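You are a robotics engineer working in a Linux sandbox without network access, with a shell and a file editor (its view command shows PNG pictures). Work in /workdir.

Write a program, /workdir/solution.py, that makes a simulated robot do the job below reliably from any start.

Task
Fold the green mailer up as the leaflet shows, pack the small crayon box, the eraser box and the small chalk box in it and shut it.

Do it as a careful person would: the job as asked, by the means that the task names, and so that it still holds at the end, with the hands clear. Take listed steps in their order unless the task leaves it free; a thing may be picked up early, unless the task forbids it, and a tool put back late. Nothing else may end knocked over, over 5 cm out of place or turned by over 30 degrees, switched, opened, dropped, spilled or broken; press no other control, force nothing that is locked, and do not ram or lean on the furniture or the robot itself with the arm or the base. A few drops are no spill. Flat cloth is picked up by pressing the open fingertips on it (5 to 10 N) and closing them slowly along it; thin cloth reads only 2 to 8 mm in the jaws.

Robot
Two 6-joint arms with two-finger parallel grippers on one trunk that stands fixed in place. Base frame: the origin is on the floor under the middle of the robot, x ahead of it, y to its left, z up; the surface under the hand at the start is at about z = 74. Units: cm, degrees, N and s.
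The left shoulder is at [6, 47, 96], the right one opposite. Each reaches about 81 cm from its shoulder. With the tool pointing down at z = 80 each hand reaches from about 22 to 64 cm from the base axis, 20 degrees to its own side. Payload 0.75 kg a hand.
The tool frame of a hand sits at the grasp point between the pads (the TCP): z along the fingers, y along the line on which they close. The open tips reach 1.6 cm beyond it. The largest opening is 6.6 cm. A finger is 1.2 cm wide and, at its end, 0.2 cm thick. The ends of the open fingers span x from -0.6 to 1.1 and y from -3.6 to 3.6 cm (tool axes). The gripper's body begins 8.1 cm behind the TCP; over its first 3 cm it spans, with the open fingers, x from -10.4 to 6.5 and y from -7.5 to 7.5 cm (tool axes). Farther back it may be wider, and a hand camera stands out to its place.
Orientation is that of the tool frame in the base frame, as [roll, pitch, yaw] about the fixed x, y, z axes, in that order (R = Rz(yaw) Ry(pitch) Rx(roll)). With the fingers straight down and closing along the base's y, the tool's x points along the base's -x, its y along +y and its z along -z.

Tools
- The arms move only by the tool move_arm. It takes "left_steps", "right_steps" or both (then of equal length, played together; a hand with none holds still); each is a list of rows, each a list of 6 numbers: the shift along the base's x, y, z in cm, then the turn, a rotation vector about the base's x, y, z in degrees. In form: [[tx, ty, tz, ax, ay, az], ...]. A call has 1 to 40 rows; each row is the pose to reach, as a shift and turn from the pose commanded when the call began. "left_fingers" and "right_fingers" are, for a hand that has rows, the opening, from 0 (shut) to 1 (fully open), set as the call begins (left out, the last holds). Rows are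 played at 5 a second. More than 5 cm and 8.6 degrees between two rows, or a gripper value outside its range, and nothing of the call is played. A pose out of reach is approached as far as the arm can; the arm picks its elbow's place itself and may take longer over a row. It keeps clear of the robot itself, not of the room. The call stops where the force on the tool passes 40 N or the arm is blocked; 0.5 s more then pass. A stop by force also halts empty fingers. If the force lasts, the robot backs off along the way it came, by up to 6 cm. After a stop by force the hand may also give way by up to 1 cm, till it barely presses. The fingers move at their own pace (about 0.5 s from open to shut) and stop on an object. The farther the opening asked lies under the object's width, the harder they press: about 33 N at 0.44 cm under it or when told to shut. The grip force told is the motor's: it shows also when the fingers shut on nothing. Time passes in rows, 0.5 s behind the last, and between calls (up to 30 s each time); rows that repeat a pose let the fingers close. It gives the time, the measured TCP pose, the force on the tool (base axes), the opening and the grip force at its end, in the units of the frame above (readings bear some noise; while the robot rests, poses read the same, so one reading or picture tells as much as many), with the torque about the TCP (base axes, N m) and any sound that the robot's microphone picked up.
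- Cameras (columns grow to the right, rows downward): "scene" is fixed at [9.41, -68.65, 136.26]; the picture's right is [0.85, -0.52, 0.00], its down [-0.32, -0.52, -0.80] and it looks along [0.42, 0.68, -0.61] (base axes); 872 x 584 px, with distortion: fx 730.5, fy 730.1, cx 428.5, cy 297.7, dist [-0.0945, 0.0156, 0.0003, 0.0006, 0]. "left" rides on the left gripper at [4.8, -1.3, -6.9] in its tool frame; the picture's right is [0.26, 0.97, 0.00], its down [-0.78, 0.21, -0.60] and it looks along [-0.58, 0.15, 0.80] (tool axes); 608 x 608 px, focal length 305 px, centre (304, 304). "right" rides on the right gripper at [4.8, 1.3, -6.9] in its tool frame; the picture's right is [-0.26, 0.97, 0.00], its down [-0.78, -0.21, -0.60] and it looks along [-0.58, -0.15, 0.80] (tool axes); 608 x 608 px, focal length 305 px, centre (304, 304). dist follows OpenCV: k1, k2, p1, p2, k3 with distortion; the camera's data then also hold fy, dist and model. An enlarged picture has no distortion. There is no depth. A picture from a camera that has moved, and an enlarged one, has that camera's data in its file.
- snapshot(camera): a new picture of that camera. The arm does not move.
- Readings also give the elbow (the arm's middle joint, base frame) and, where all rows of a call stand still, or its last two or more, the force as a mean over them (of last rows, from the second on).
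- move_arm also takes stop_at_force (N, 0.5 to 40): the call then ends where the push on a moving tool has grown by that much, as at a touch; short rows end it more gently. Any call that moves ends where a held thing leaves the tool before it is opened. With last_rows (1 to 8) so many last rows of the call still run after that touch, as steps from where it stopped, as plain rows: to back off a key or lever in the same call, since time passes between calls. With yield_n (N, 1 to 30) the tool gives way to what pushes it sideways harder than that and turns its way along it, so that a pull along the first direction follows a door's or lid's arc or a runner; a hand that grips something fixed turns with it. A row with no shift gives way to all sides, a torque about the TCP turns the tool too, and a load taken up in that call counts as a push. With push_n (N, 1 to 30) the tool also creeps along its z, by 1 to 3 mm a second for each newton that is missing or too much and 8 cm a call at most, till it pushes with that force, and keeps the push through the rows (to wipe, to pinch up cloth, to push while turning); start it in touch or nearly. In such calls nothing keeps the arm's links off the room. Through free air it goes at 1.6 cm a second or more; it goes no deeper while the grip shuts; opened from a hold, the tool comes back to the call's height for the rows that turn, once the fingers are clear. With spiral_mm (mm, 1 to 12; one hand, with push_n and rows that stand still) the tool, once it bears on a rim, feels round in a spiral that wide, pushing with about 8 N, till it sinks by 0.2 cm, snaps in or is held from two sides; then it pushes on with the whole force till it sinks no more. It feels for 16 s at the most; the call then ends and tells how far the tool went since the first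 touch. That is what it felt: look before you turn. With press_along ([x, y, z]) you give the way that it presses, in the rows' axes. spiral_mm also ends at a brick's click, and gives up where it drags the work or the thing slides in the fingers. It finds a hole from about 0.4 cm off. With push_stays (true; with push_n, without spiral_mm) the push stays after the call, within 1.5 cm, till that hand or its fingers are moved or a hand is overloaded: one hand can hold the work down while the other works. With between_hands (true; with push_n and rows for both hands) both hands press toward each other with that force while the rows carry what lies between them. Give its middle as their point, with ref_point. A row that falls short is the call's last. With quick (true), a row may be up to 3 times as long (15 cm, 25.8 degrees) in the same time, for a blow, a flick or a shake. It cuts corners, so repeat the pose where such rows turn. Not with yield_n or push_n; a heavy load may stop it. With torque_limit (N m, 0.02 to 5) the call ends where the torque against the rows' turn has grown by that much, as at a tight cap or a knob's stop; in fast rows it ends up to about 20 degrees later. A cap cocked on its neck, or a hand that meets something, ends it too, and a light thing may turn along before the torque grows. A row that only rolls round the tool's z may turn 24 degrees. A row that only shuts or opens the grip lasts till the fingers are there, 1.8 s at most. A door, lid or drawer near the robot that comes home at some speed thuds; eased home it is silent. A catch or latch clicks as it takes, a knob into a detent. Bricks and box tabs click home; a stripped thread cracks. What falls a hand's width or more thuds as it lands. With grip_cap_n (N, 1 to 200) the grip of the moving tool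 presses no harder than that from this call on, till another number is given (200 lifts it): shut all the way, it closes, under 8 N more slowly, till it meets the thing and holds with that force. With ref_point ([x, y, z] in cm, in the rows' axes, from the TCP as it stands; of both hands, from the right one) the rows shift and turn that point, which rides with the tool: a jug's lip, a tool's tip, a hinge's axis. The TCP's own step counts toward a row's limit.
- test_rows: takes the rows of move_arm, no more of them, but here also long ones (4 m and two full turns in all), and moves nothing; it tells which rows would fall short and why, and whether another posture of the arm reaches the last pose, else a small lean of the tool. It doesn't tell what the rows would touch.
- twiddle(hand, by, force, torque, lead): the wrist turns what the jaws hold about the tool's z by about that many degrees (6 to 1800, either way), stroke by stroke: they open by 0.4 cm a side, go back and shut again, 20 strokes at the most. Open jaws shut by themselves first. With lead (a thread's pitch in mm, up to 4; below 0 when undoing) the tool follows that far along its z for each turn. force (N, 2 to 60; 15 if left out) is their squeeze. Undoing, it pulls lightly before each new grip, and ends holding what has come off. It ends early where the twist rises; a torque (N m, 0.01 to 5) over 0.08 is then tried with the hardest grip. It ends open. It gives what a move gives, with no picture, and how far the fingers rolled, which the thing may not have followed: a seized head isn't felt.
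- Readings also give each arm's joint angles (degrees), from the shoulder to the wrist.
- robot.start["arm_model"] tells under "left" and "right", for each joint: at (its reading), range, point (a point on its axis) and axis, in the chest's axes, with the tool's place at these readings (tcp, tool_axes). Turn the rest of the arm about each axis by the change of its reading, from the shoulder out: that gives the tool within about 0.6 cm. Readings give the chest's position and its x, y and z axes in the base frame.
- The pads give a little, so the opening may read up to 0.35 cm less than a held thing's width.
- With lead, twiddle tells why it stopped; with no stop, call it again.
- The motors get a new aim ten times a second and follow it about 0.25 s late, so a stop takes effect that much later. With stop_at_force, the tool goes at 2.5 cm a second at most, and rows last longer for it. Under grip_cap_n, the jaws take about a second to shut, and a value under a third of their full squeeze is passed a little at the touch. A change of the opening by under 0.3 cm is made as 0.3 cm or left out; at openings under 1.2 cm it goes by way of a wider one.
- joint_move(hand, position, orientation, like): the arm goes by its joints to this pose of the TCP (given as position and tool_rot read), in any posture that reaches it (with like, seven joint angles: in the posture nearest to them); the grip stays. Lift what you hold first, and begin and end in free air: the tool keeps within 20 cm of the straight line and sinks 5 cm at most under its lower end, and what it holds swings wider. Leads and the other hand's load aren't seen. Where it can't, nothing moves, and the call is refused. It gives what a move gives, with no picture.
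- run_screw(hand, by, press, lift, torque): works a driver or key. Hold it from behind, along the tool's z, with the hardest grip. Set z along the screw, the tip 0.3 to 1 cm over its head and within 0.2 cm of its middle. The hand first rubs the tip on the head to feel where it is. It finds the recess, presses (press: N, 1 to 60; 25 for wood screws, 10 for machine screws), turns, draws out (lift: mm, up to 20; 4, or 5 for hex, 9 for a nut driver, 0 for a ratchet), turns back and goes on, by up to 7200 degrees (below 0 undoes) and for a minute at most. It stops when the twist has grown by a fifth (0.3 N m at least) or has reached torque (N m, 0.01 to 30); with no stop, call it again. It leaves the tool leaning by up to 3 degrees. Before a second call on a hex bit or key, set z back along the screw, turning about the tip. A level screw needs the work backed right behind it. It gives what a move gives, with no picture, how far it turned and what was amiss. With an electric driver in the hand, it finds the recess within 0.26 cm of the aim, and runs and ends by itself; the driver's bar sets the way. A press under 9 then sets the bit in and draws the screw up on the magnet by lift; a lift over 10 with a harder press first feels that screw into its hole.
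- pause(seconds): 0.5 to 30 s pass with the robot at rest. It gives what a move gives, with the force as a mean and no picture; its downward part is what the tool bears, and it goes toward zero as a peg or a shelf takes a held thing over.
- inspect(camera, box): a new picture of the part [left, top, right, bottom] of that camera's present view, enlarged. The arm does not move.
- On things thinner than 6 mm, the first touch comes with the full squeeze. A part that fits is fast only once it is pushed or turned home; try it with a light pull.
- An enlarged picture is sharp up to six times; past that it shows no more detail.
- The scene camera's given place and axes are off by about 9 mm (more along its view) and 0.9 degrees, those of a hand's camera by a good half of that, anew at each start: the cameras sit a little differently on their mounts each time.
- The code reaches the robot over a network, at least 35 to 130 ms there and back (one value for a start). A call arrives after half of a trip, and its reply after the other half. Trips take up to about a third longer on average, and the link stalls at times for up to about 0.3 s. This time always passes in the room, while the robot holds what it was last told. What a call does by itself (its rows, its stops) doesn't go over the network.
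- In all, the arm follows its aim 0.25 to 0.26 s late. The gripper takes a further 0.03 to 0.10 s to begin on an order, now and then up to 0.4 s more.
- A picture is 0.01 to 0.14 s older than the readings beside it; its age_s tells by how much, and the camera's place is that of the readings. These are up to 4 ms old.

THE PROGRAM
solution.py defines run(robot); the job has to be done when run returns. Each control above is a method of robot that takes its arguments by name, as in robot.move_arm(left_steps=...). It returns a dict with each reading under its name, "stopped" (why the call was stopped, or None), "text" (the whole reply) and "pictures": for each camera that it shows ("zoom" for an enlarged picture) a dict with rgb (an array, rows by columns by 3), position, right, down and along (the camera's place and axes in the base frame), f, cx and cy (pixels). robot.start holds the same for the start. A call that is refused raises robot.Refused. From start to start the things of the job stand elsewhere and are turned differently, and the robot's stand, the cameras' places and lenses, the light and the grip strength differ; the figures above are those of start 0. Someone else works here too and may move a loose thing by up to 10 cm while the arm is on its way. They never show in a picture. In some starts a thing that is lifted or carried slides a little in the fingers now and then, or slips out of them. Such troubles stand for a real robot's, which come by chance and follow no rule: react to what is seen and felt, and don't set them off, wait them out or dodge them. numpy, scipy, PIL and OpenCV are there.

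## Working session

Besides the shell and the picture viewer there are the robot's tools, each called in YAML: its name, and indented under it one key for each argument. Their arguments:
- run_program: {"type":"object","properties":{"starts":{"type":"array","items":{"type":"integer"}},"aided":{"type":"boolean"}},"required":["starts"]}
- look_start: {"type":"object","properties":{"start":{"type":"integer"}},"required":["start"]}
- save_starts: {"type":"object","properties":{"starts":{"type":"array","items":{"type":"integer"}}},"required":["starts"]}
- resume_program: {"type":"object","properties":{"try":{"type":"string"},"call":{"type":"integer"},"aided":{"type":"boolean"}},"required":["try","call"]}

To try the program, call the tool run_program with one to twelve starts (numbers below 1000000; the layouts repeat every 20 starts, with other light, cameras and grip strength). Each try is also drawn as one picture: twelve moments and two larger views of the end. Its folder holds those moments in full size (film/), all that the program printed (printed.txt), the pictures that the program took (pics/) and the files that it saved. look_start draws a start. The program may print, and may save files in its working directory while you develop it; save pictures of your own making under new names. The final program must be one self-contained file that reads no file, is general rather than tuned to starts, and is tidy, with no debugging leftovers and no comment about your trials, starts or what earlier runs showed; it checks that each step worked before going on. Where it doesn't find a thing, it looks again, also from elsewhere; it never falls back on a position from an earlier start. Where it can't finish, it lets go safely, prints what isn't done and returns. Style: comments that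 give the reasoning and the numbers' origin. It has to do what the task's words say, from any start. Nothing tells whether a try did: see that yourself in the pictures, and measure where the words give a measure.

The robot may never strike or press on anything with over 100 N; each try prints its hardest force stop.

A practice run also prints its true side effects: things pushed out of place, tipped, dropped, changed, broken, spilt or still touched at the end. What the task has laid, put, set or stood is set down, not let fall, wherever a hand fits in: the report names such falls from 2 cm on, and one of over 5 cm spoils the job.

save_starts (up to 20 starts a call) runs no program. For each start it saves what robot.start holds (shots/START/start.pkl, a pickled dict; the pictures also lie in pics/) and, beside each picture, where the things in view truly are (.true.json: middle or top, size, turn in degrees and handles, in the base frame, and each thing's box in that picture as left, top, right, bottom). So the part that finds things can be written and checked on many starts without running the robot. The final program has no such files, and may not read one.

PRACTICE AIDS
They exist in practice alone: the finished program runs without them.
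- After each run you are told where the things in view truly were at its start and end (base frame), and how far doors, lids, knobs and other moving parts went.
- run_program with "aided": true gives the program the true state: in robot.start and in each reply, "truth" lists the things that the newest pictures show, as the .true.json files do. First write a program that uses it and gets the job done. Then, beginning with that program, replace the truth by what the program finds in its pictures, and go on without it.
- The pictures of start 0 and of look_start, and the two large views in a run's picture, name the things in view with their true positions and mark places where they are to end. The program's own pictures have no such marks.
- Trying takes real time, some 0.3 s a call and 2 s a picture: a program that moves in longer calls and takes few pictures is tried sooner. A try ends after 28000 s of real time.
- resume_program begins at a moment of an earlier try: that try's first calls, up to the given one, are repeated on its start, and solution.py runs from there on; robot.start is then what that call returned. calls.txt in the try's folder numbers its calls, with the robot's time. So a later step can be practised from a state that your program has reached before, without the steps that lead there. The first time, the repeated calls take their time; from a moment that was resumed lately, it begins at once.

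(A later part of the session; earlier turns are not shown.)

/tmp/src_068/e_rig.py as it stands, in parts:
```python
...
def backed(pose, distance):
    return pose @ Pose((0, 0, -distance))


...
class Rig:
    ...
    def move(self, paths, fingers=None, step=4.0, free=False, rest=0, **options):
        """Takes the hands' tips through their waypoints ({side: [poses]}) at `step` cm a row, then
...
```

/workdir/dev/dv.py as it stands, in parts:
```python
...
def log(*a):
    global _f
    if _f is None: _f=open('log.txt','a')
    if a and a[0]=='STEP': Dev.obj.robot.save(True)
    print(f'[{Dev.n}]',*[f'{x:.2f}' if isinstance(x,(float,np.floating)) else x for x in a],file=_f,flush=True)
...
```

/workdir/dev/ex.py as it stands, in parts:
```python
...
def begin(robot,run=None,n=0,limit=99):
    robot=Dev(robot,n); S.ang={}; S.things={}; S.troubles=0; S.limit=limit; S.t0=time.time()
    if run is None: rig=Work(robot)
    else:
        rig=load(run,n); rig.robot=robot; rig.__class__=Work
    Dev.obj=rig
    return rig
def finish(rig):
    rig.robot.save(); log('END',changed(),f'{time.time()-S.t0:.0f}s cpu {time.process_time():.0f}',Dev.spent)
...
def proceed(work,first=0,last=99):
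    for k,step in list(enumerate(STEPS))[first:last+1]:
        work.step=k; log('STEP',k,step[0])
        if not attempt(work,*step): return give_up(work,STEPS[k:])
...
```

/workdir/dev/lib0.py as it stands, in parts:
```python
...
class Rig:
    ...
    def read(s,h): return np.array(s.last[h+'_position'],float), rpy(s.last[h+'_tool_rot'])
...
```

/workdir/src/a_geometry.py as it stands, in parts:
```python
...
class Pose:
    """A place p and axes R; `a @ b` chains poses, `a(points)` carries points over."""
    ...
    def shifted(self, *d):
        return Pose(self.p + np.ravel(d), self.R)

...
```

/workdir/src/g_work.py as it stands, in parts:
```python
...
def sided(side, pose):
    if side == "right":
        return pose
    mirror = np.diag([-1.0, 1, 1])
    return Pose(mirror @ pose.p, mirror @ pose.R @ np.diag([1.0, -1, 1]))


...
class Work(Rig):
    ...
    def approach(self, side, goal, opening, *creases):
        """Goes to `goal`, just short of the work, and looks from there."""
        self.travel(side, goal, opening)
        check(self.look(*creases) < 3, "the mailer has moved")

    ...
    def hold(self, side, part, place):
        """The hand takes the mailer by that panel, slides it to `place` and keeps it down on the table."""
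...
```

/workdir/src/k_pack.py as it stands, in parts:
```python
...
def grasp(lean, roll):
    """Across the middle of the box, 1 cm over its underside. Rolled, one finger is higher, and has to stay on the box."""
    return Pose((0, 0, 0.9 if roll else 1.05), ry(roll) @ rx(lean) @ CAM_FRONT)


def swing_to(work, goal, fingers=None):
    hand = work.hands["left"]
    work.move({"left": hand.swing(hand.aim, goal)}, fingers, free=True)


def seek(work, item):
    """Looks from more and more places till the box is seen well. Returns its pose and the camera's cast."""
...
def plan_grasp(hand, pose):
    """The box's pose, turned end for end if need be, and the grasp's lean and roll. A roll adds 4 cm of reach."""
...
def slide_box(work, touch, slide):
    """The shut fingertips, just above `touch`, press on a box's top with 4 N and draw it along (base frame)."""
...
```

run_program:
  starts: [50]
  aided: true

```text
start 50: the program ran to its end; ended at 969 s after 456 calls; force stops 0; side effects: none; picture: runs/078_start50/film.png
truly, at the start (base frame, cm): green mailer middle [29.8, -20.5, 74.1], turned -75.0 degrees; small crayon box middle [41.5, 9.4, 75.2], turned -133.0 degrees; green mailer inside top [30.2, -20.4, 74.3], turned -75.0 degrees; eraser box middle [35.6, 15.6, 75.2], turned -133.0 degrees; small chalk box middle [30.1, 21.4, 75.2], turned -133.0 degrees; green mailer back wall middle [37.7, -18.5, 74.1], turned to -0.0 degrees (shut 90.0, open 0.0); green mailer right back ear middle [40.3, -29.4, 74.1], turned to 0.0 degrees (shut 90.0, open 0.0); green mailer right outer wall middle [32.9, -32.4, 74.1], turned to -0.0 degrees (shut 90.0, open 0.0); green mailer right lid wing middle [47.9, -26.5, 74.1], turned to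 0.0 degrees (shut 90.0, open 0.0); green mailer lid middle [45.3, -16.5, 74.1], turned to -0.0 degrees (shut 90.0, open 0.0); supply tray middle [35.6, 15.6, 74.5], turned -136.0 degrees; green mailer right wall top middle [33.7, -35.5, 74.1], turned to -0.0 degrees (shut 90.0, open 0.0); green mailer right inner wall middle [34.5, -38.6, 74.1], turned to -0.0 degrees (shut 90.0, open 0.0); green mailer front wall middle [22.1, -22.5, 74.1], turned to 0.0 degrees (shut 90.0, open 0.0); green mailer right front ear middle [25.0, -33.4, 74.1], turned to -0.0 degrees (shut 90.0, open 0.0); green mailer left back ear middle [34.7, -7.7, 74.1], turned to 0.0 degrees (shut 90.0, open 0.0)
truly, at the end (base frame, cm): green mailer middle [33.1, -10.3, 74.1], turned -72.0 degrees; green mailer left wall top middle [30.3, -1.7, 79.9], turned to 93.8 degrees (shut 90.0, open 0.0); green mailer right wall top middle [35.8, -18.9, 79.9], turned to 93.4 degrees (shut 90.0, open 0.0); green mailer left outer wall middle [30.2, -1.4, 77.1], turned to 89.5 degrees (shut 90.0, open 0.0); green mailer right outer wall middle [35.9, -19.2, 77.1], turned to 89.5 degrees (shut 90.0, open 0.0); green mailer left lid wing middle [30.7, -2.5, 77.6], turned to 90.4 degrees (shut 90.0, open 0.0); green mailer left inner wall middle [30.4, -2.1, 77.1], turned to 85.5 degrees (shut 90.0, open 0.0); green mailer right front ear middle [33.0, -19.8, 76.9], turned to 89.4 degrees (shut 90.0, open 0.0); green mailer right inner wall middle [35.7, -18.5, 77.1], turned to 85.9 degrees (shut 90.0, open 0.0); green mailer right lid wing middle [35.6, -18.0, 77.6], turned to 93.3 degrees (shut 90.0, open 0.0); supply tray middle [35.6, 15.6, 74.5], turned -136.0 degrees; green mailer lid middle [33.1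, -10.3, 79.7], turned to 91.4 degrees (shut 90.0, open 0.0); green mailer tuck flap middle [28.4, -11.8, 76.9], turned to 88.2 degrees (shut 90.0, open 0.0); green mailer front wall middle [28.1, -11.9, 77.0], turned to 89.2 degrees (shut 90.0, open 0.0); green mailer back wall middle [37.9, -8.7, 77.1], turned to 91.3 degrees (shut 90.0, open 0.0); mailer leaflet middle [72.4, -27.4, 87.3], turned -96.0 degrees
truly, parts that move: green mailer back wall turns from 90 (shut) to 0 (open) degrees: -0 at the start, -0 to 138 on the way, 91.3 at the end; green mailer right back ear turns from 90 (shut) to 0 (open) degrees: 0 at the start, -21.1 to 133 on the way, 89.4 at the end; green mailer right outer wall turns from 90 (shut) to 0 (open) degrees: -0 at the start, -0 to 90.5 on the way, 89.5 at the end; green mailer right lid wing turns from 90 (shut) to 0 (open) degrees: 0 at the start, 0 to 159.2 on the way, 93.3 at the end; green mailer lid turns from 90 (shut) to 0 (open) degrees: -0 at the start, -2.7 to 91.4 on the way, 91.4 at the end; green mailer right wall top turns from 90 (shut) to 0 (open) degrees: -0 at the start, -0 to 97.4 on the way, 93.4 at the end; green mailer right inner wall turns from 90 (shut) to 0 (open) degrees: -0 at the start, -0 to 109.2 on the way, 85.9 at the end; green mailer front wall turns from 90 (shut) to 0 (open) degrees: 0 at the start, 0 to 143.4 on the way, 89.2 at the end
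```

```bash
cd /workdir; dev/lg 170 078 50 | sed -n '/STEP 7/,/STEP 11/p' | grep -v '^ *$' | head -120
```

```text
[275] STEP 7 pack the eraser box
[276] hold:139 r e[-0.1 0.1 0.2] F[0 4 -1] w0.2 mailer(32.9,-8.5,74.2,-106,0)
[279] LOOK pack:209 2 377 0.92 moved [-0.2 0] 0 off [0.37 -0.41] -0.9 {'topR': (82, 94), 'innerR': (94, 86)}
[281] seek eraser box [36.52 15.28 74.45] 135.75 1.00
[282] hold:139 r e[-0.1 0 0.1] F[-3 2 0] w0.2 mailer(33.2,-10.3,74.2,-106,0)
[284] pick 3.50 [0.09 0.15 -0.07] 0.43 0.98 off [0.74 -0.37 -0.03] -0.8
[284] gaps 3.80 3.60
[286] pick 0 [-0.03 0.03 -0.03] 0.18 0.98 off [0.74 -0.41 -0.06] -0.6
[288] pick 0 [0.01 0 -0.03] -0.28 0.98 off [0.74 -0.4 -0.09] -0.9
[290] pick:109 l e[0 -0.1 -0.2] F[0 -1 1] w4.12 
[291] take:198 eraser(35.7,15.6,81.2,-133,0)
[292] swing_to:28
[293] hold:139 r e[0 0.1 0.2] F[4 -2 5] w0.2 mailer(33.1,-8.9,74.2,-106,0)
[294] in hand [-0.02 -0.03 0.12] [-0.33 -0.01 0.04] 0.99
[295] lay_in:155 eraser(32.1,-13.1,82.6,-16,15)
[296] lay_in:157 l e[0 0 0] F[-7 -4 1] w4.12 eraser(32.3,-13.3,78.7,-16,14)
[297] lay_in:159 l e[0 -0.2 0] F[-5 -6 0] w4.12 eraser(32.1,-13.2,76.2,-16,14)
[298] lay_in:160 l e[0.1 -0.1 0.1] F[-6 -5 1] w4.12 
[299] lay_in:162 l e[0.1 -0.1 0.1] F[-5 -5 1] w4.62 eraser(32.1,-13.4,75.1,-16,0)
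[304] inside [('eraser box', 1118, array([2.3, 6.8])), ('chalk box', 0, 0), ('crayon box', 0, 0)]
[304] STEP 8 pack the chalk box
[307] LOOK pack:209 2 377 0.94 moved [0 -0.1] 0 off [0.37 -0.43] -1.2 {'earFR': (82, 89), 'topR': (81, 94), 'innerR': (94, 86)}
[309] seek chalk box [31.1 21.15 74.37] 136.05 1.00
[311] pick 3.50 [0.13 0.23 -0.02] -0.15 1.01 off [0.74 -0.32 -0.05] -1.1
[311] gaps 5.00 5.00
[313] pick 0 [0.01 -0.02 -0.02] -0.06 1.00 off [0.75 -0.3 -0.07] -1.2
[315] pick 0 [-0.03 0.05 0] 0.19 1.00 off [0.73 -0.35 -0.08] -1.0
[317] pick:109 l e[0.1 -0.2 -0.1] F[-1 0 2] w3.52 
[318] take:198 chalk(30.2,21.4,81.3,-133,0)
[319] swing_to:28
[320] in hand [0 -0.09 0.01] [-0.64 -0.47 0.35] 1.00
[321] lay_in:155 chalk(34.6,-3.8,82.6,-16,15)
[322] lay_in:157 l e[0.1 0.1 0] F[-5 -5 1] w3.52 chalk(34.9,-4.2,78.5,-16,15)
[323] lay_in:159 l e[0 0.1 -0.1] F[-6 -5 1] w3.52 chalk(34.9,-3.9,75.9,-16,14)
[324] lay_in:160 l e[0.1 0.1 0] F[-7 -4 2] w3.52 
[325] lay_in:162 l e[0.1 0.1 0] F[-4 -3 1] w4.03 chalk(34.9,-4.0,75.1,-16,0)
[330] inside [('eraser box', 1136, array([2.2, 6.6])), ('chalk box', 1549, array([-6.8, -3.1])), ('crayon box', 0, 0)]
[330] STEP 9 pack the crayon box
[333] LOOK pack:209 2 377 0.93 moved [-0.1 0] 0 off [0.42 -0.43] -1.2 {'earFR': (81, 89), 'topR': (80, 94), 'innerR': (94, 86)}
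[335] seek crayon box [42.36 8.87 74.48] 135.29 0.75
[336] hold:139 r e[0 0.1 0.2] F[-3 1 -1] w0.2 mailer(33.1,-18.4,74.1,-106,0)
[338] pick 3.50 [0.12 0.19 -0.1] 0.42 0.98 off [0.64 -0.59 -0.02] -1.3
[338] gaps 5.00 5.00
[340] pick 0 [0.01 0.02 -0.07] 0.07 0.99 off [0.62 -0.59 -0.09] -1.2
[342] pick 0 [0.01 -0.03 -0.04] 0.21 0.98 off [0.64 -0.56 -0.13] -1.0
[344] pick:109 l e[0 0 0] F[1 3 -1] w4.92 
[345] take:198 crayon(41.6,9.4,81.2,-134,0)
[346] swing_to:28
[347] hold:139 r e[0 0 0.2] F[3 -2 1] w0.2 mailer(32.9,-8.7,74.2,-106,0)
[348] in hand [-0.01 -0.06 -0.14] [-0.09 -0.22 0.31] 0.98
[349] lay_in:155 crayon(33.2,-8.4,82.4,-16,6)
[350] lay_in:157 l e[0 0 0] F[-6 -6 1] w4.92 crayon(33.3,-8.5,79.2,-16,2)
[351] lay_in:159 l e[0 -0.1 0] F[-6 -4 0] w4.92 crayon(33.3,-8.5,76.7,-16,1)
[352] lay_in:160 l e[0.2 0 0.2] F[-6 -5 1] w4.92 
[353] lay_in:162 l e[0.2 0 0.1] F[-1 -1 -2] w5.42 crayon(33.3,-8.7,75.2,-16,0)
[358] inside [('eraser box', 976, array([2.4, 6.7])), ('chalk box', 1564, array([-6.7, -3.2])), ('crayon box', 1916, array([-2.7, 2.3]))]
[358] STEP 10 leave the wings room beside the boxes
[362] room [0 0 0] [array([2.4, 6.6, 3.4]), array([-6.8, -3.3, 4.4]), array([-2.7, 2.3, 5])]
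[362] STEP 11 fold the left wing in
```

View /workdir/runs/078_start50/film.png

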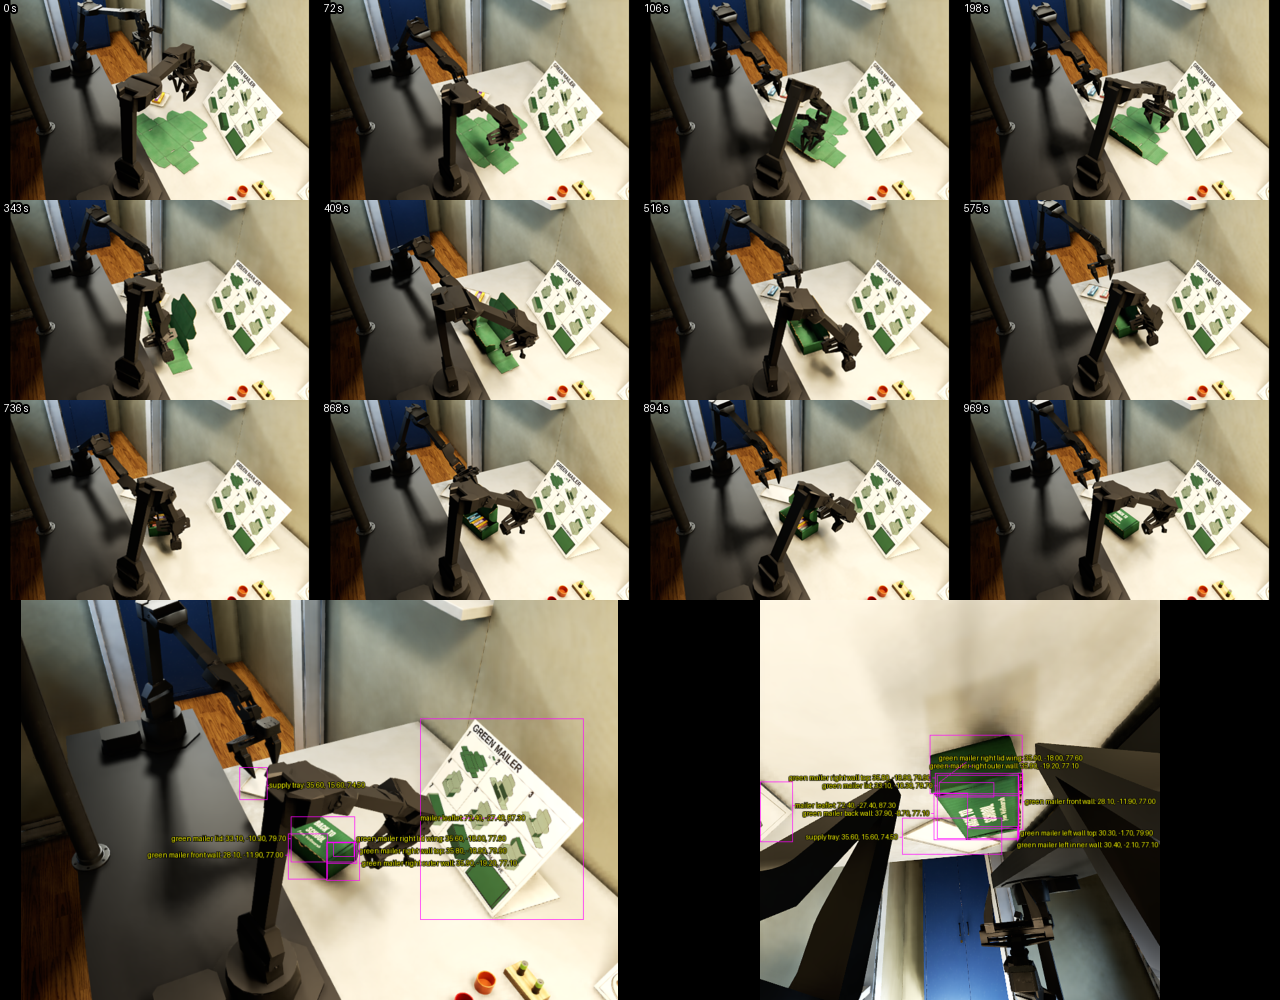

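```bash
cd /workdir; cat src/g_work.py src/j_items.py; cat dev/dv.py
```

```text
from f_survey import *

# ----------------------------------------------------------------------------------------------
# Working on the mailer. Poses from here on are in the mailer's axes; they are written for the
# right hand and mirrored for the left.
# ----------------------------------------------------------------------------------------------

END = {"left": "L", "right": "R"}

# Fingers straight down, named by the side that the hand's camera is on.
CAM_LEFT, CAM_FRONT, CAM_RIGHT, CAM_BACK = (rz(a) @ DOWN for a in (0, 90, 180, -90))

# From here a hand's camera has the whole mailer in view, also with the lid upright.
WATCH = Pose((21, 0, 13), ry(25) @ CAM_RIGHT)

# Where a hand takes a panel to hold the mailer (flat coordinates), and the creases' angles then.
GRIPS = {
    "front": (Pose((3.5, -7.75, 0), rx(90) @ ry(28) @ CAM_LEFT), dict(front=84)),
    "lid": (Pose((7.0, 14.15, 0), attitude((-sin(55), -cos(55), 0), (-cos(55), sin(55), 0))), dict(back=92, lid=0)),
    "tuck": (Pose((6.2, 23.73, 0), attitude((-sin(75), -cos(75), 0), (-cos(75), sin(75), 0))), dict(back=90, lid=0, tuck=0)),
}

# A crease gives back a third of its fold, and takes about 5 s to set.
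SETTING_ROWS = 24


def sided(side, pose):
    if side == "right":
        return pose
    mirror = np.diag([-1.0, 1, 1])
    return Pose(mirror @ pose.p, mirror @ pose.R @ np.diag([1.0, -1, 1]))


def finger_at(point, R, opening, outward):
    """Tip pose that puts the inner edge of one fingertip on `point`: that of the finger on the `outward` side."""
    y = R[:, 1] * np.sign(R[:, 1] @ np.asarray(outward, float))
    return Pose(np.asarray(point, float) - y * opening / 2, R)


def grip(side, part, angles):
    return sided(side, folded(angles)[part] @ GRIPS[part][0])


class Work(Rig):
    """The robot and what it believes of the mailer: its pose `box` and its creases' `angles`."""

    def __init__(self, robot):
        super().__init__(robot)
        self.box, self.angles = None, dict.fromkeys(NAMES[1:], 0.0)
        self.cast, self.curled, self.laid = np.zeros(2), set(), set()

    def go(self, paths, fingers=None, **options):
        self.move({s: [self.box @ p for p in (path if isinstance(path, list) else [path])] for s, path in paths.items()},
                  fingers, **options)

    def at(self, side):
        return self.box.inv() @ self.hands[side].aim

    def tip(self, side):
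        return self.box.inv() @ self.hands[side].tip

    def lag(self, side, most):
        """By how much a pushing hand stays behind its aim."""
        lag = self.at(side).p - self.tip(side).p
        return lag * min(1, most / (np.linalg.norm(lag) + 1e-9))

    def swing(self, side, start, goal):
        return [self.box.inv() @ p for p in self.hands[side].swing(self.box @ start, self.box @ goal)]

    def route(self, side, goal):
        """Waypoints to `goal` that do all turning beyond the hand's own end of the mailer."""
        def outside(pose):
            x, y, z = sided(side, pose).p
            return Pose((-SIDE[side] * max(x, 21), max(y, -3), max(z, 11)), pose.R)

        start = outside(self.at(side))
        return [start] + self.swing(side, start, outside(goal)) + [goal]

    def travel(self, side, goal, opening):
        self.go({side: self.route(side, goal)}, {side: opening}, free=True)

    def look(self, *creases, hands=tuple(SIDE), or_else=()):
        """Fits the model anew. The named creases may be far from what was believed, and `or_else` lists
        other sets of angles that the last action may have left. Returns how far the mailer has moved."""
        views, fits = [self.view(c) for c in ("scene", *hands) if c not in self.holding], []
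        for other in ({}, *or_else):
            pose, angles = climb(views, self.box, {**self.angles, **other}, creases)
            doubts = {n: 6 if n in creases else 2 for n in angles}
            fits.append(Fit([copy(v) for v in views], pose, angles, (0.6, 0.6, 0.01, 0.01, 0.01, 2), (0.1, 0.2), doubts))
        fit = max(fits, key=lambda f: f.support - len(f.against))
        note(self, views, creases, fits, fit)
        check(fit.support > 80 and fit.agreement > 0.5, "the mailer does not look as it should")
        moved = vec(1, 0.2) @ self.box.gap(fit.pose)
        self.box, self.angles = on_table(*fit.pose.p[:2], fit.pose.yaw), fit.angles
        return moved

    def approach(self, side, goal, opening, *creases):
        """Goes to `goal`, just short of the work, and looks from there."""
        self.travel(side, goal, opening)
        check(self.look(*creases) < 3, "the mailer has moved")

    def watch(self, *sides):
        self.go({s: self.route(s, sided(s, WATCH)) for s in sides}, dict.fromkeys(sides, FULL_OPENING), free=True)

    def open_and_leave(self, side, opening, distance=8):
        tip = self.tip(side)
        self.holding.pop(side, None)
        self.go({side: tip}, {side: opening}, rest=2, grip_cap_n=200)
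        self.go({side: backed(tip, distance)}, step=2, free=True)

    def shut_on_card(self, side, pose):
        """The card reads 0.2 cm between the pads."""
        self.go({side: pose}, {side: 0}, rest=3, grip_cap_n=200)
        check(0.08 < self.hands[side].opening < 0.5, "the fingers missed the card")

    def let_go(self):
        for side, part in list(self.holding.items()):
            if part == "front":
                # Friction keeps the wall up to 11 degrees beyond where it springs to: it is left at the inner end of that band.
                self.go({side: [grip(side, part, dict(front=a)) for a in (92, 88)]}, step=1)
                self.angles["front"] = 86
            self.open_and_leave(side, 3.5)
            self.watch(side)

    def hold(self, side, part, place):
        """The hand takes the mailer by that panel, slides it to `place` and keeps it down on the table."""
        if self.holding.get(side) != part:
            self.let_go()
            self.approach(side, backed(grip(side, part, self.angles), 8), 3.0 if part == "front" else 5.0, "front", "back")
            pose = grip(side, part, self.angles)
            self.go({side: [backed(pose, 5), pose]}, step=2, free=True)
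            self.shut_on_card(side, pose)
            self.holding[side] = part
            self.angles.update(GRIPS[part][1])
            self.go({side: grip(side, part, self.angles).shifted(0, 0, -0.1 - self.hands[side].depth(5))}, step=1)
        if not near(self.box, place, 1.0, 3):
            in_hand = self.hands[side].tip.inv() @ self.box
            try:
                self.move({side: place @ self.at(side)}, step=2)
            finally:
                box = self.hands[side].tip @ in_hand
                self.box = on_table(*box.p[:2], box.yaw)
            check(self.hands[side].opening > 0.08, "the mailer slipped out of the fingers")

    def withdraw(self):
        """Both hands let go of the mailer and draw back along their fingers, the holding one last."""
        for side in sorted(SIDE, key=lambda s: s in self.holding):
            x, y, z = self.tip(side).p
            if abs(x) < 20 and abs(y) < 27 and z < 22 or z < 6:
                self.open_and_leave(side, max(self.hands[side].opening, 2.5 * (self.hands[side].opening > 0.08)))
            self.holding.pop(side, None)

    def recover(self):
        """After trouble the hands get clear, and the mailer is looked at afresh."""
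        self.withdraw()
        if self.angles["back"] < 20:
            self.move({s: hand.swing(hand.aim, park(s)) for s, hand in self.hands.items()}, free=True)
            blank, share = find_blank([self.view("scene")])
            self.box = blank if share > 0.6 else self.box
        else:
            with suppress(Trouble):
                self.look(*NAMES[1:], hands=())
            self.watch(*SIDE)
        self.look(*NAMES[1:])
from i_sides import *

# ----------------------------------------------------------------------------------------------
# Seeing the three small boxes
# ----------------------------------------------------------------------------------------------
# A box's axes: origin in the middle of its underside, x across, y along it. Its colour is a sector
# of tints: (hue, spread about it, least strength). The last three say where the fingertips let it go in
# the mailer: at which x, rolled by how much (so that the outer finger's back clears the side wall), and
# how high. No finger fits beside the middle box, so it is let go as it enters between the others.

Item = namedtuple("Item", "name size colour x roll height")

ITEMS = (
    Item("eraser box", (4.2, 6.2, 1.6), (-5, 20, 0.08), 4.6, -14, 1.5),
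    Item("chalk box", (3.6, 8.4, 1.6), (152, 25, 0.1), -5.0, 14, 1.45),
    Item("crayon box", (5.0, 9.0, 1.7), (-85, 14, 0.25), -0.3, 0, 2.25),
)

CUBE = np.array([(x, y, z) for z in (0, 1) for x, y in ((-0.5, -0.5), (0.5, -0.5), (0.5, 0.5), (-0.5, 0.5))])
TRAY_FLOOR = TABLE + 0.4


def table_tint(view):
    """The camera's colour cast, from the pale table."""
    pale = (view.bright > 110) & (np.abs(view.tint).max(2) < 0.25)
    return np.median(view.tint[pale], 0) if pale.any() else np.zeros(2)


class ItemViews:
    """Some views with their votes for one box's colour. Dark things have no vote: they may hide the box."""

    def __init__(self, item, views, cast, darkest=45):
        self.item, self.views, self.votes, self.on_pale = item, views, [], []
        hue, spread, least = item.colour
        for view in views:
            # Where the picture is burnt out, it has no cast either.
            tint = view.tint - cast * (view.rgb.min(2, keepdims=True) < 245)
            along, across = np.moveaxis(tint @ rz(hue)[:2, :2], 2, 0)
            own = (along > least) & (np.abs(across) < 0.02 + along * np.tan(np.radians(spread))) & (view.bright > darkest)
            self.votes.append(np.where(own, 1.0, -1.0 * (view.bright > 75)))
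            self.on_pale.append(np.where(own | (np.hypot(along, across) < 0.12), self.votes[-1], 0))

    def shares(self, pose):
        """For each view, the shares of the box's silhouette that vote for and against it, and its size in
        pixels. The printed band along the top is left out."""
        body, band, out = pose(CUBE * self.item.size), pose(CUBE[4:] * self.item.size * (0.48, 1, 1)), []
        for view, vote in zip(self.views, self.votes):
            if view.depth(body).min() < 1.5:
                continue
            hull, strip = (cv2.convexHull(np.round(view.project(P) * 16).astype(np.int32)) for P in (body, band))
            mask = np.zeros(vote.shape, np.uint8)
            cv2.fillConvexPoly(mask, hull, 1, shift=4)
            cv2.fillConvexPoly(mask, strip, 0, shift=4)
            inside, area = vote[mask > 0], cv2.contourArea(hull) / 256 - cv2.contourArea(strip) / 256 + 1
            out.append((np.sum(inside > 0) / area, np.sum(inside < 0) / area, area))
        return np.array(out or [(0, 0, 1)])

    def fit(self, pose, spread):
        """The pose near `pose` that takes in most votes, and the share of the box that is then seen. `spread`
        gives the likely shifts and turns in the box's own axes; going that far costs 1 % of the silhouette."""
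        free = np.flatnonzero(spread)
        sizes = self.shares(pose)[:, 2].mean()

        def moved(x):
            return pose @ nudge(np.eye(6)[free].T @ (x * np.take(spread, free)))

        def cost(x):
            pro, contra, area = self.shares(moved(x)).T
            return 0.01 * x @ x - (pro - contra) @ area / sizes

        x = np.zeros(len(free))
        for size in (1, -0.5, 0.2):
            simplex = np.vstack([x, x + size * np.eye(len(x))])
            x = minimize(cost, x, method="Nelder-Mead", options=dict(initial_simplex=simplex, xatol=0.02, fatol=0.002)).x
        return moved(x), self.shares(moved(x))[:, 0].max()

    def find(self):
        """The box as it lies flat anywhere in view, and the share of it that is seen. It shows as two
        stripes of its colour on the pale tray or table, which tells it from the gloss on the wooden floor."""
        stripes = [(CUBE[:4, :2] * (0.3, 1) + (x, 0)) * self.item.size[:2] for x in (-0.35, 0.35)]
        pose, share = match(self.views, self.on_pale, TRAY_FLOOR + 1.3, stripes, range(0, 180, 10))
        if share < 0.2:
            return pose, 0.0
        return self.fit(Pose((*pose.p[:2], TRAY_FLOOR), pose.R), (1, 1, 0.2, 0, 0, 10))
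"""dev harness: logging, state pickles for resume"""
import sys, pickle, os, builtins, time, glob
import numpy as np
sys.path.insert(0,'/workdir/src')
np.set_printoptions(precision=2,suppress=True,linewidth=220)
_f=None
def log(*a):
    global _f
    if _f is None: _f=open('log.txt','a')
    if a and a[0]=='STEP': Dev.obj.robot.save(True)
    print(f'[{Dev.n}]',*[f'{x:.2f}' if isinstance(x,(float,np.floating)) else x for x in a],file=_f,flush=True)
builtins.log=log
class Dev:
    spent={}; n=0; obj=None; truth=None; last=None
    def __init__(s,robot,n=0):
        s._r=robot; s.start=robot.start; s.Refused=robot.Refused; Dev.n=n; Dev.obj=None
        global _f; _f=None
        os.makedirs('st',exist_ok=True); Dev.truth=robot.start.get('truth'); Dev.last=robot.start
    def save(s,force=False):
        if Dev.obj is not None and (force or not os.path.exists(f'st/{Dev.n}.pkl')): pickle.dump(Dev.obj,open(f'st/{Dev.n}.pkl','wb'))
    def __reduce__(s): return (type(None),())
    def __getattr__(s,name):
        f=getattr(s._r,name)
        def g(**kw):
            t0=time.time(); r=f(**kw); Dev.n+=1; Dev.spent[name]=Dev.spent.get(name,np.zeros(2))+(1,time.time()-t0)
            if 'truth' in r: Dev.truth=r['truth']
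            if 'left_position' in r: Dev.last=r
            if r.get('stopped'): log('STOPPED',r['stopped'])
            for l in r.get('text','').split('\n'):
                if 'out of reach' in l or 'sound' in l or 'heard' in l: log('NOTE',l[:220])
            with open('texts.txt','a') as t: t.write(f'--- {Dev.n} {name} { {k:v for k,v in kw.items() if "steps" not in k} }\n{r.get("text")}\n')
            return r
        return g
def load(run,n):
    d=sorted(glob.glob(f'/workdir/runs/{run}*'),key=len)[0]
    return pickle.load(open(f'{d}/st/{n}.pkl','rb'))
def tangles():
    return ' '.join(f"{t['name'].replace('green mailer ','').replace('left','L').replace('right','R')}={t['now']}" for t in Dev.truth or [] if 'now' in t)
def tget(name):
    for t in Dev.truth or []:
        if t['name']==name: return t
```

```bash
cd /workdir; cat src/d_hands.py src/e_rig.py; sed -n 270,290p runs/078_start50/calls.txt | cut -c1-150
```

```text
from c_vision import *

# ----------------------------------------------------------------------------------------------
# The hands: where they truly are, and how to get them where they should be
# ----------------------------------------------------------------------------------------------
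# All planning is done for the "tip" pose: the tool's axes, with the origin in the middle between
# the very ends of the fingers.

NOMINAL_TIP = Pose((0.35, 0, 1.7))

# The ends of the fingers' rail, the camera, and the bracket opposite to it.
GRIPPER_CORNERS = np.array([(x, y, -9.3) for x in (-2.8, 2) for y in (-7.5, 7.5)] + [(6.1, 0, -9.6), (-11.5, 0, -12)])

# Standard deviations of what differs anew at each start: joint zeros (degrees), the arm's foot and
# the camera's mount (cm, degrees).
ERROR_SPREAD = np.r_[[1.0, 1.0, 1.0, 2.5, 2.5, 3.0], [0.6] * 3, [0.4] * 3, [0.6] * 3, [0.6] * 3]


def give(side, q):
    """How far each joint sags under the arm's weight, and how far friction makes it trail its command
    (degrees; fitted to commands and readings). The shoulder's grow with the arm's overhang."""
    overhang = np.linalg.norm((forward(side, q)((0, 0, -11)) - shoulder(side))[:2]) / 50
    return vec(0, 1.4 * overhang, 0.41, 0, 0, 0), vec(0.34, 0.06 + 0.7 * overhang, 0.46, 0.13, 0.1, 0.32)


class Hand:
    """Commands lead the joints by what they sag and trail. The commanded pose, which the robot doesn't
    tell, and a factor on the friction are learnt from the readings."""

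    def __init__(self, side, reply):
        self.side = side
        self.errors = np.zeros(len(ERROR_SPREAD))
        self.take(reply)
        self.mount = self.reading.inv() @ View(reply["pictures"][side]).pose
        self.tip_in_camera = self.mount.inv() @ NOMINAL_TIP
        self.friction = 1.0
        self.doubt = np.diag([0] * 6 + [0.2]) ** 2
        self.halted()

    def take(self, reply):
        roll, pitch, yaw = reply[self.side + "_tool_rot"]
        self.reading = Pose(reply[self.side + "_position"], rz(yaw) @ ry(pitch) @ rx(roll))
        self.joints = inverse(self.side, self.reading)
        self.opening = reply[self.side + "_grip_width"]
        self.force = vec(*reply.get(self.side + "_mean force", reply[self.side + "_force"]))

    def foot(self, errors):
        at = Pose(shoulder(self.side))
        return at @ nudge(errors[6:12]) @ at.inv()

    def camera_at(self, joints, errors=None):
        e = self.errors if errors is None else errors
        return self.foot(e) @ forward(self.side, joints + e[:6]) @ self.mount @ nudge(e[12:])

    @property
    def tip(self):
        return self.camera_at(self.joints) @ self.tip_in_camera

    def tool_for(self, tip):
        return self.foot(self.errors).inv() @ tip @ (self.mount @ nudge(self.errors[12:]) @ self.tip_in_camera).inv()

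    def joints_for(self, tip):
        return inverse(self.side, self.tool_for(tip)) - self.errors[:6]

    def swing(self, start, goal):
        """Waypoints on the way that the joints take by themselves: it turns the wrist the way that it can."""
        a, b = self.joints_for(start), self.joints_for(goal)
        n = 1 + int(np.abs(b - a).max() / 30)
        return [Pose(start.toward(goal, k / n).p, (self.camera_at(a + (b - a) * k / n) @ self.tip_in_camera).R)
                for k in range(1, n + 1)]

    def reaches(self, tip):
        """Short of the stretched elbow (60.6 cm), of the straight wrist, of the rolls' stops and of
        the robot's platform, which ends at x = 17 and z = 83."""
        q, (x, _, z) = self.joints_for(tip), tip(GRIPPER_CORNERS).T
        return (wrist_distance(self.side, self.tool_for(tip)) < 59 and q[1] < 66 and 14 < q[4] < 122
                and max(abs(q[3]), abs(q[5])) < 170 and np.all((x > 18.7) | (z > 84.7)))

    def depth(self, force):
        """How far below a thing the aim has to lie to press on it with that force. The soft shoulder
        gives 36 N a cm with the hand 32 cm out, and a quarter of that twice as far out."""
        return force * np.sum((self.aim.p - shoulder(self.side))[:2] ** 2) / 36000

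    def rows(self, tips):
        """The rows of a call that takes the tip through `tips`, which count as commanded from now on."""
        before, first, rows = self.joints_for(self.aim), self.command, []
        for tip in tips:
            q = self.joints_for(tip)
            sag, play = give(self.side, q)
            self.lead = np.clip(self.lead + (q - before) / 0.08, -1, 1)
            self.command = forward(self.side, q - sag + self.lead * play * self.friction)
            rows.append([*map(float, self.command.p - first.p), *map(float, rotvec(self.command.R @ first.R.T))])
            before = q
        way = vec(1, 0.3) @ self.aim.gap(tips[-1])
        self.doubt += np.diag(vec(1, 1, 1.5, 2, 2, 2, 0.2) * (0.025 + 0.002 * way)) ** 2
        self.aim = tips[-1]
        return rows

    def learn(self):
        """At rest in free air: a Kalman step on how far the reading is from the expected one."""
        def apart(a, b):
            return np.r_[a.p - b.p, rotvec(b.R.T @ a.R)]

        q = self.joints_for(self.aim)
        sag, play = give(self.side, q)
        expected = forward(self.side, q)
        H = np.c_[np.eye(6), apart(forward(self.side, q - np.trunc(self.lead) * play), expected)]
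        gain = self.doubt @ H.T @ np.linalg.inv(H @ self.doubt @ H.T + np.diag([0.07] * 3 + [0.25] * 3) ** 2)
        x = gain @ apart(self.reading, expected)
        self.doubt -= gain @ H @ self.doubt
        self.command = Pose(self.command.p + x[:3], self.command.R @ rot(x[3:6]))
        self.friction = np.clip(self.friction + x[6], 0.5, 1.6)
        self.aim = self.tip

    def halted(self):
        """After a stop the command is anchored anew, so that it holds the hand where it has got to."""
        self.command = forward(self.side, self.joints - give(self.side, self.joints)[0])
        self.aim, self.lead = self.tip, np.zeros(6)
        self.doubt += np.diag([0.5] * 3 + [0.7] * 3 + [0]) ** 2


def calibrate(hands, sightings, blank):
    """Least squares for both arms' errors and the blank's pose. A sighting is (side, joint readings,
    the camera's pose over the blank as the picture gives it, weights of that pose)."""
    n = len(ERROR_SPREAD)
    sides = list(hands)

    def split(x):
        return {s: x[3 + i * n:3 + (i + 1) * n] for i, s in enumerate(sides)}

    def misfit(x):
        errors, over = split(x), on_table(*x[:3]).inv()
        out = [e / ERROR_SPREAD for e in errors.values()]
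        for side, joints, seen, weights in sightings:
            camera = over @ hands[side].camera_at(joints, errors[side])
            out.append(weights @ np.r_[camera.p - seen.p, rotvec(camera.R @ seen.R.T)])
        return np.concatenate(out)

    start = np.r_[blank.p[:2], blank.yaw, np.concatenate([hands[s].errors for s in sides])]
    result = least_squares(misfit, start, loss="soft_l1", f_scale=2.0, max_nfev=25)
    for side, errors in split(result.x).items():
        hands[side].errors = errors
    return on_table(*result.x[:3])
from d_hands import *

# ----------------------------------------------------------------------------------------------
# Moving and looking
# ----------------------------------------------------------------------------------------------


class Trouble(Exception):
    """A step did not work."""


def check(condition, complaint):
    if not condition:
        raise Trouble(complaint)


def attitude(along, camera_side):
    """Tool axes with the fingers pointing `along` and the hand's camera toward `camera_side`."""
    z = unit(along)
    x = unit(np.asarray(camera_side, float) - z * (z @ np.asarray(camera_side, float)))
    return np.c_[x, np.cross(z, x), z]


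def backed(pose, distance):
    return pose @ Pose((0, 0, -distance))


def strides(length, step, first, last):
    """Shares of a leg done after each row. A path ends slowly, or the joints would coast on."""
    for n in range(1, 1000):
        k = np.arange(n)
        d = np.min([np.full(n, step), 1.2 + 1.2 * k if first else k + step, 0.35 + 0.7 * k[::-1] if last else k + step], 0)
        if d.sum() >= length:
            return np.cumsum(d) / d.sum()


class Rig:
    def __init__(self, robot):
        self.robot = robot
        self.hands = {side: Hand(side, robot.start) for side in SIDE}
        self.scene = View(robot.start["pictures"]["scene"]).pose
        self.holding = {}
        self.heard = ""

    def call(self, name, **arguments):
        try:
            reply = getattr(self.robot, name)(**arguments)
        except self.robot.Refused as refusal:
            raise Trouble(f"{name} was refused: {refusal}") from None
        if "left_position" in reply:
            for hand in self.hands.values():
                hand.take(reply)
        self.heard += "".join(line for line in reply.get("text", "").splitlines() if line.startswith("heard"))
        return reply

    def move(self, paths, fingers=None, step=4.0, free=False, rest=0, **options):
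        """Takes the hands' tips through their waypoints ({side: [poses]}) at `step` cm a row, then
        lets `rest` rows pass. `free` says that they end touching nothing."""
        paths = {s: p if isinstance(p, list) else [p] for s, p in paths.items()}
        legs = max(map(len, paths.values()))
        paths = {s: [self.hands[s].aim] * (1 + legs - len(p)) + p for s, p in paths.items()}
        tips = {s: [] for s in paths}
        for k in range(legs):
            # A row may go 5 cm or turn 8.6 degrees.
            length = np.max([p[k].gap(p[k + 1]) * vec(1, 5 / 8.6) for p in paths.values()])
            for s, p in paths.items():
                tips[s] += [p[k].toward(p[k + 1], t) for t in strides(length, step, k == 0, k == legs - 1)]
        tips = {s: t + t[-1:] * rest for s, t in tips.items()}
        grips = {s + "_fingers": float(np.clip(w / FULL_OPENING, 0, 1)) for s, w in (fingers or {}).items()}
        for _ in range(10):
            if any(tips.values()):
                tips = self.play(tips, {**grips, **options})
        check(not any(tips.values()), "the hands keep being stopped on their way")
        for s in paths if free else ():
            self.hands[s].learn()

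    def play(self, tips, options):
        """One call of at most 40 rows; returns the tip poses that are still to do."""
        before = {s: dict(vars(self.hands[s])) for s in tips}
        try:
            reply = self.call("move_arm", **{s + "_steps": self.hands[s].rows(t[:40]) for s, t in tips.items()}, **options)
        except Trouble:
            for s in tips:
                vars(self.hands[s]).update(before[s])
            raise
        stopped, count = reply["stopped"], len(next(iter(tips.values())))
        short = re.search(r"\(row (\d+):.*?short by ([\d.]+) cm and ([\d.]+) degrees", reply["text"])
        if not stopped and not short:
            return {s: t[40:] for s, t in tips.items()}
        ways = {s: tips.get(s, [self.hands[s].aim] * count) for s in (SIDE if stopped else tips)}
        for s in ways:
            self.hands[s].halted()
        if stopped:
            # Card that slides off a pushing finger counts as a lost load too: both hands then take up their ways again.
            lost = re.search(r"row (\d+) \((\w+) hand\): the held thing left", stopped)
            check(lost and lost[2] not in self.holding, stopped)
            done = int(lost[1]) - 1
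        else:
            # A row that falls short ends the call. If little is missing, the hands go on with the rows beyond it.
            check(float(short[2]) < 1.5 and float(short[3]) < 8, "a pose is out of reach")
            done = last = int(short[1]) - 1
            while done < count and all(near(t[done], t[last], 1.5, 4) for t in ways.values()):
                done += 1
        return {s: [self.hands[s].aim.toward(t[done], k) for k in (0.33, 0.67)] + t[done:] for s, t in ways.items() if done < count}

    def view(self, camera):
        view = View(self.call("snapshot", camera=camera)["pictures"][camera])
        view.pose = self.scene if camera == "scene" else self.hands[camera].camera_at(self.hands[camera].joints)
        return view
270 574.4 s move_arm
271 574.5 s snapshot
272 574.8 s snapshot
273 580.7 s move_arm
274 582.8 s move_arm
275 584.4 s move_arm
276 586.5 s move_arm
277 591.6 s move_arm
278 591.7 s snapshot
279 591.9 s snapshot
280 597.6 s move_arm
281 597.8 s snapshot
282 599.2 s move_arm
283 605.7 s move_arm
284 606.0 s snapshot
285 608.0 s move_arm
286 608.1 s snapshot
287 609.7 s move_arm
288 609.8 s snapshot
289 610.9 s move_arm
290 612.7 s move_arm
```

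```bash
cd /workdir; cat > solution.py <<'E'
import sys; sys.path.insert(0,'/workdir/dev')
from ex import *
def shove(work,item,dist):
    hand=work.hands['left']
    work.hold("right", "lid", PACKING)
    work.approach("left", sided("left", WATCH), FULL_OPENING)
    pose=seek(work,item)
    work.hold("right", "lid", PACKING.shifted(0,-3,0))
    pose,lean,roll=plan_grasp(hand,pose)
    swing_to(work, backed(pose @ grasp(lean, roll), 9), {"left": 0})
    touch = Pose(pose((0, 0, item.size[2])), hand.aim.R)
    work.move({"left": [touch.shifted(0, 0, z) for z in (4, 1)]}, {"left": 0}, step=1.5, free=True)
    d=pose.R[:,0]*np.sign(pose.R[0,0])
    slide_box(work,touch,d*dist)
    work.move({"left": backed(hand.aim, 9)}, step=2, free=True)
    log('SHOVED')
def run(robot):
    work=begin(robot,'078_start50',275,limit=6)
    try:
        shove(work,ITEMS[0],3.8)
        proceed(work,7,7)
    except SystemExit: pass
    finish(work)
E
```

```text
(no output)
```

resume_program:
  try: "078_start50"
  call: 275
  aided: true

```text
start 50: the program ran to its end; ended at 670 s after 43 calls; force stops 0; side effects: kit mailer lid is still touched; kit mailer right dust is still touched; picture: runs/079_start50/film.png
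truly, at the start (base frame, cm): green mailer middle [29.8, -20.5, 74.1], turned -75.0 degrees; small crayon box middle [41.5, 9.4, 75.2], turned -133.0 degrees; green mailer inside top [30.2, -20.4, 74.3], turned -75.0 degrees; eraser box middle [35.6, 15.6, 75.2], turned -133.0 degrees; small chalk box middle [30.1, 21.4, 75.2], turned -133.0 degrees; green mailer back wall middle [37.7, -18.5, 74.1], turned to -0.0 degrees (shut 90.0, open 0.0); green mailer right back ear middle [40.3, -29.4, 74.1], turned to 0.0 degrees (shut 90.0, open 0.0); green mailer right outer wall middle [32.9, -32.4, 74.1], turned to -0.0 degrees (shut 90.0, open 0.0); green mailer right lid wing middle [47.9, -26.5, 74.1], turned to 0.0 degrees (shut 90.0, open 0.0); green mailer lid middle [45.3, -16.5, 74.1], turned to -0.0 degrees (shut 90.0, open 0.0); supply tray middle [35.6, 15.6, 74.5], turned -136.0 degrees; green mailer right wall top middle [33.7, -35.5, 74.1], turned to -0.0 degrees (shut 90.0, open 0.0); green mailer right inner wall middle [34.5, -38.6, 74.1], turned to -0.0 degrees (shut 90.0, open 0.0); green mailer front wall middle [22.1, -22.5, 74.1], turned to 0.0 degrees (shut 90.0, open 0.0); green mailer right front ear middle [25.0, -33.4, 74.1], turned to -0.0 degrees (shut 90.0, open 0.0); green mailer left back ear middle [34.7, -7.7, 74.1], turned to 0.0 degrees (shut 90.0, open 0.0)
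truly, at the end (base frame, cm): green mailer middle [33.3, -8.5, 74.1], turned -107.0 degrees; small crayon box middle [41.6, 9.4, 75.2], turned -133.0 degrees; green mailer inside top [33.7, -8.6, 74.3], turned -107.0 degrees; eraser box middle [32.4, -13.2, 75.1], turned -15.0 degrees; small chalk box middle [30.1, 21.4, 75.2], turned -133.0 degrees; green mailer right lid wing middle [35.1, -19.8, 85.0], turned to 0.0 degrees (shut 90.0, open 0.0); green mailer right wall top middle [30.7, -17.1, 79.9], turned to 93.7 degrees (shut 90.0, open 0.0); green mailer right inner wall middle [30.8, -16.8, 77.1], turned to 85.6 degrees (shut 90.0, open 0.0); green mailer right outer wall middle [30.6, -17.4, 77.1], turned to 89.5 degrees (shut 90.0, open 0.0); green mailer lid middle [38.0, -9.9, 84.9], turned to 1.6 degrees (shut 90.0, open 0.0); green mailer back wall middle [38.2, -9.9, 77.1], turned to 90.3 degrees (shut 90.0, open 0.0); supply tray middle [35.6, 15.6, 74.5], turned -136.0 degrees; green mailer tuck flap middle [37.8, -9.8, 92.5], turned to 0.0 degrees (shut 90.0, open 0.0); green mailer left wall top middle [35.9, 0.2, 79.9], turned to 94.0 degrees (shut 90.0, open 0.0); green mailer left lid wing middle [41.0, 0.0, 85.0], turned to 0.2 degrees (shut 90.0, open 0.0); green mailer left front ear middle [33.1, 1.0, 76.9], turned to 89.4 degrees (shut 90.0, open 0.0)
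truly, parts that move: green mailer back wall turns from 90 (shut) to 0 (open) degrees: -0 at the start, -0 to 138 on the way, 90.3 at the end; green mailer right back ear turns from 90 (shut) to 0 (open) degrees: 0 at the start, -21.1 to 133 on the way, 89.4 at the end; green mailer right outer wall turns from 90 (shut) to 0 (open) degrees: -0 at the start, -0 to 90.5 on the way, 89.5 at the end; green mailer right lid wing turns from 90 (shut) to 0 (open) degrees: 0 at the start, 0 to 0.3 on the way, 0 at the end; green mailer lid turns from 90 (shut) to 0 (open) degrees: -0 at the start, -0.1 to 4.8 on the way, 1.6 at the end; green mailer right wall top turns from 90 (shut) to 0 (open) degrees: -0 at the start, -0 to 97.4 on the way, 93.7 at the end; green mailer right inner wall turns from 90 (shut) to 0 (open) degrees: -0 at the start, -0 to 109.2 on the way, 85.6 at the end; green mailer front wall turns from 90 (shut) to 0 (open) degrees: 0 at the start, 0 to 143.4 on the way, 89.6 at the end
```

```bash
cd /workdir; dev/lg 170 079 50 | head -70
```

```text
079_start50
[276] hold:139 r e[-0.1 0.1 0.2] F[-1 3 1] w0.2 earFL=89 earBL=89 outerL=90 topL=94 innerL=85 earBR=89 outerR=90 topR=94 innerR=86 mailer(32.9,-8.5,74.2,-106,0)
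[277] shove:6 front=89 back=90 earFR=89
[279] LOOK shove:6 2 383 0.93 moved [-0.1 0] 0 off [0.37 -0.43] -0.9 {'topR': (82, 94), 'innerR': (94, 86)}
[281] seek eraser box [36.53 15.26 74.48] 135.87 0.99
[282] hold:139 r e[-0.2 0 0.2] F[-3 2 0] w0.2 mailer(33.2,-11.6,74.2,-106,0)
[283] swing_to:28
[285] slide_box:70 l e[0 0.1 0.3] F[-3 -6 6] w0.0 
[286] slide_box:74 l e[-0.1 0.1 0.3] F[-3 -6 6] w0.0
[287] slide_box:74 l e[-0.1 0.1 0.3] F[-4 -7 6] w0.0 
[288] slide_box:75 l e[0 0.2 0] F[0 2 -2] w0.0 
[289] SHOVED
[289] STEP 7 pack the eraser box
[290] hold:139 r e[-0.1 0.1 0.1] F[5 -1 5] w0.2 mailer(33.1,-8.9,74.1,-107,0)
[293] LOOK pack:209 2 371 0.94 moved [0.1 0] 0 off [0.33 -0.45] -1.5 {'earFR': (82, 89), 'topR': (81, 94), 'innerR': (94, 86)}
[295] seek eraser box [38.47 13.35 74.53] 135.76 1.00
[296] hold:139 r e[-0.1 0 0.1] F[-3 2 0] w0.2 mailer(33.1,-12.5,74.2,-105,0)
[298] pick 3.50 [0.07 0.15 -0.07] 0.31 0.97 off [0.71 -0.41 0.06] -0.9
[298] gaps 1.20 5.00
[300] pick 0 [-0.02 0.04 -0.07] 0.45 0.97 off [0.69 -0.45 0] -0.5
[302] pick 0 [0 -0.01 -0.04] -0.23 0.98 off [0.69 -0.45 -0.05] -0.7
[304] pick:109 l e[0 -0.1 -0.1] F[-1 -1 1] w4.12 
[305] take:198 eraser(37.5,13.6,81.2,-133,1)
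[306] swing_to:28
[307] hold:139 r e[-0.2 0 0.2] F[3 -1 3] w0.2 mailer(33.2,-8.6,74.2,-106,0)
[308] in hand [-0.02 0.14 -0.01] [-0.48 -0.22 0.49] 0.98
[309] lay_in:155 eraser(32.0,-13.0,82.7,-16,15)
[310] lay_in:157 l e[0 0.1 0] F[-6 -5 1] w4.12 eraser(32.4,-13.2,78.6,-16,14)
[311] lay_in:159 l e[0 0.2 0] F[-7 -5 1] w4.12 eraser(32.3,-13.1,76.0,-16,14)
[312] lay_in:160 l e[0 0.2 0] F[-6 -5 2] w4.12 eraser(32.4,-13.1,75.6,-16,14)
[313] lay_in:162 l e[0.1 0.2 0.1] F[-5 -4 2] w4.62 eraser(32.4,-13.3,75.1,-15,0)
[318] inside [('eraser box', 1225, array([2.3, 6.8])), ('chalk box', 0, 0), ('crayon box', 0, 0)]
[318] END 104s cpu 2 {'move_arm': array([32 , 92.32]), 'snapshot': array([11 , 10.33])}
```

```bash
cd /workdir; python3 - <<'E'
s=open('solution.py').read()
s=s.replace("        shove(work,ITEMS[0],3.8)\n","        shove(work,ITEMS[0],3.0); shove(work,ITEMS[0],1.9)\n").replace("proceed(work,7,7)","proceed(work,7,9)")
open('solution.py','w').write(s)
E
```

```text
(no output)
```

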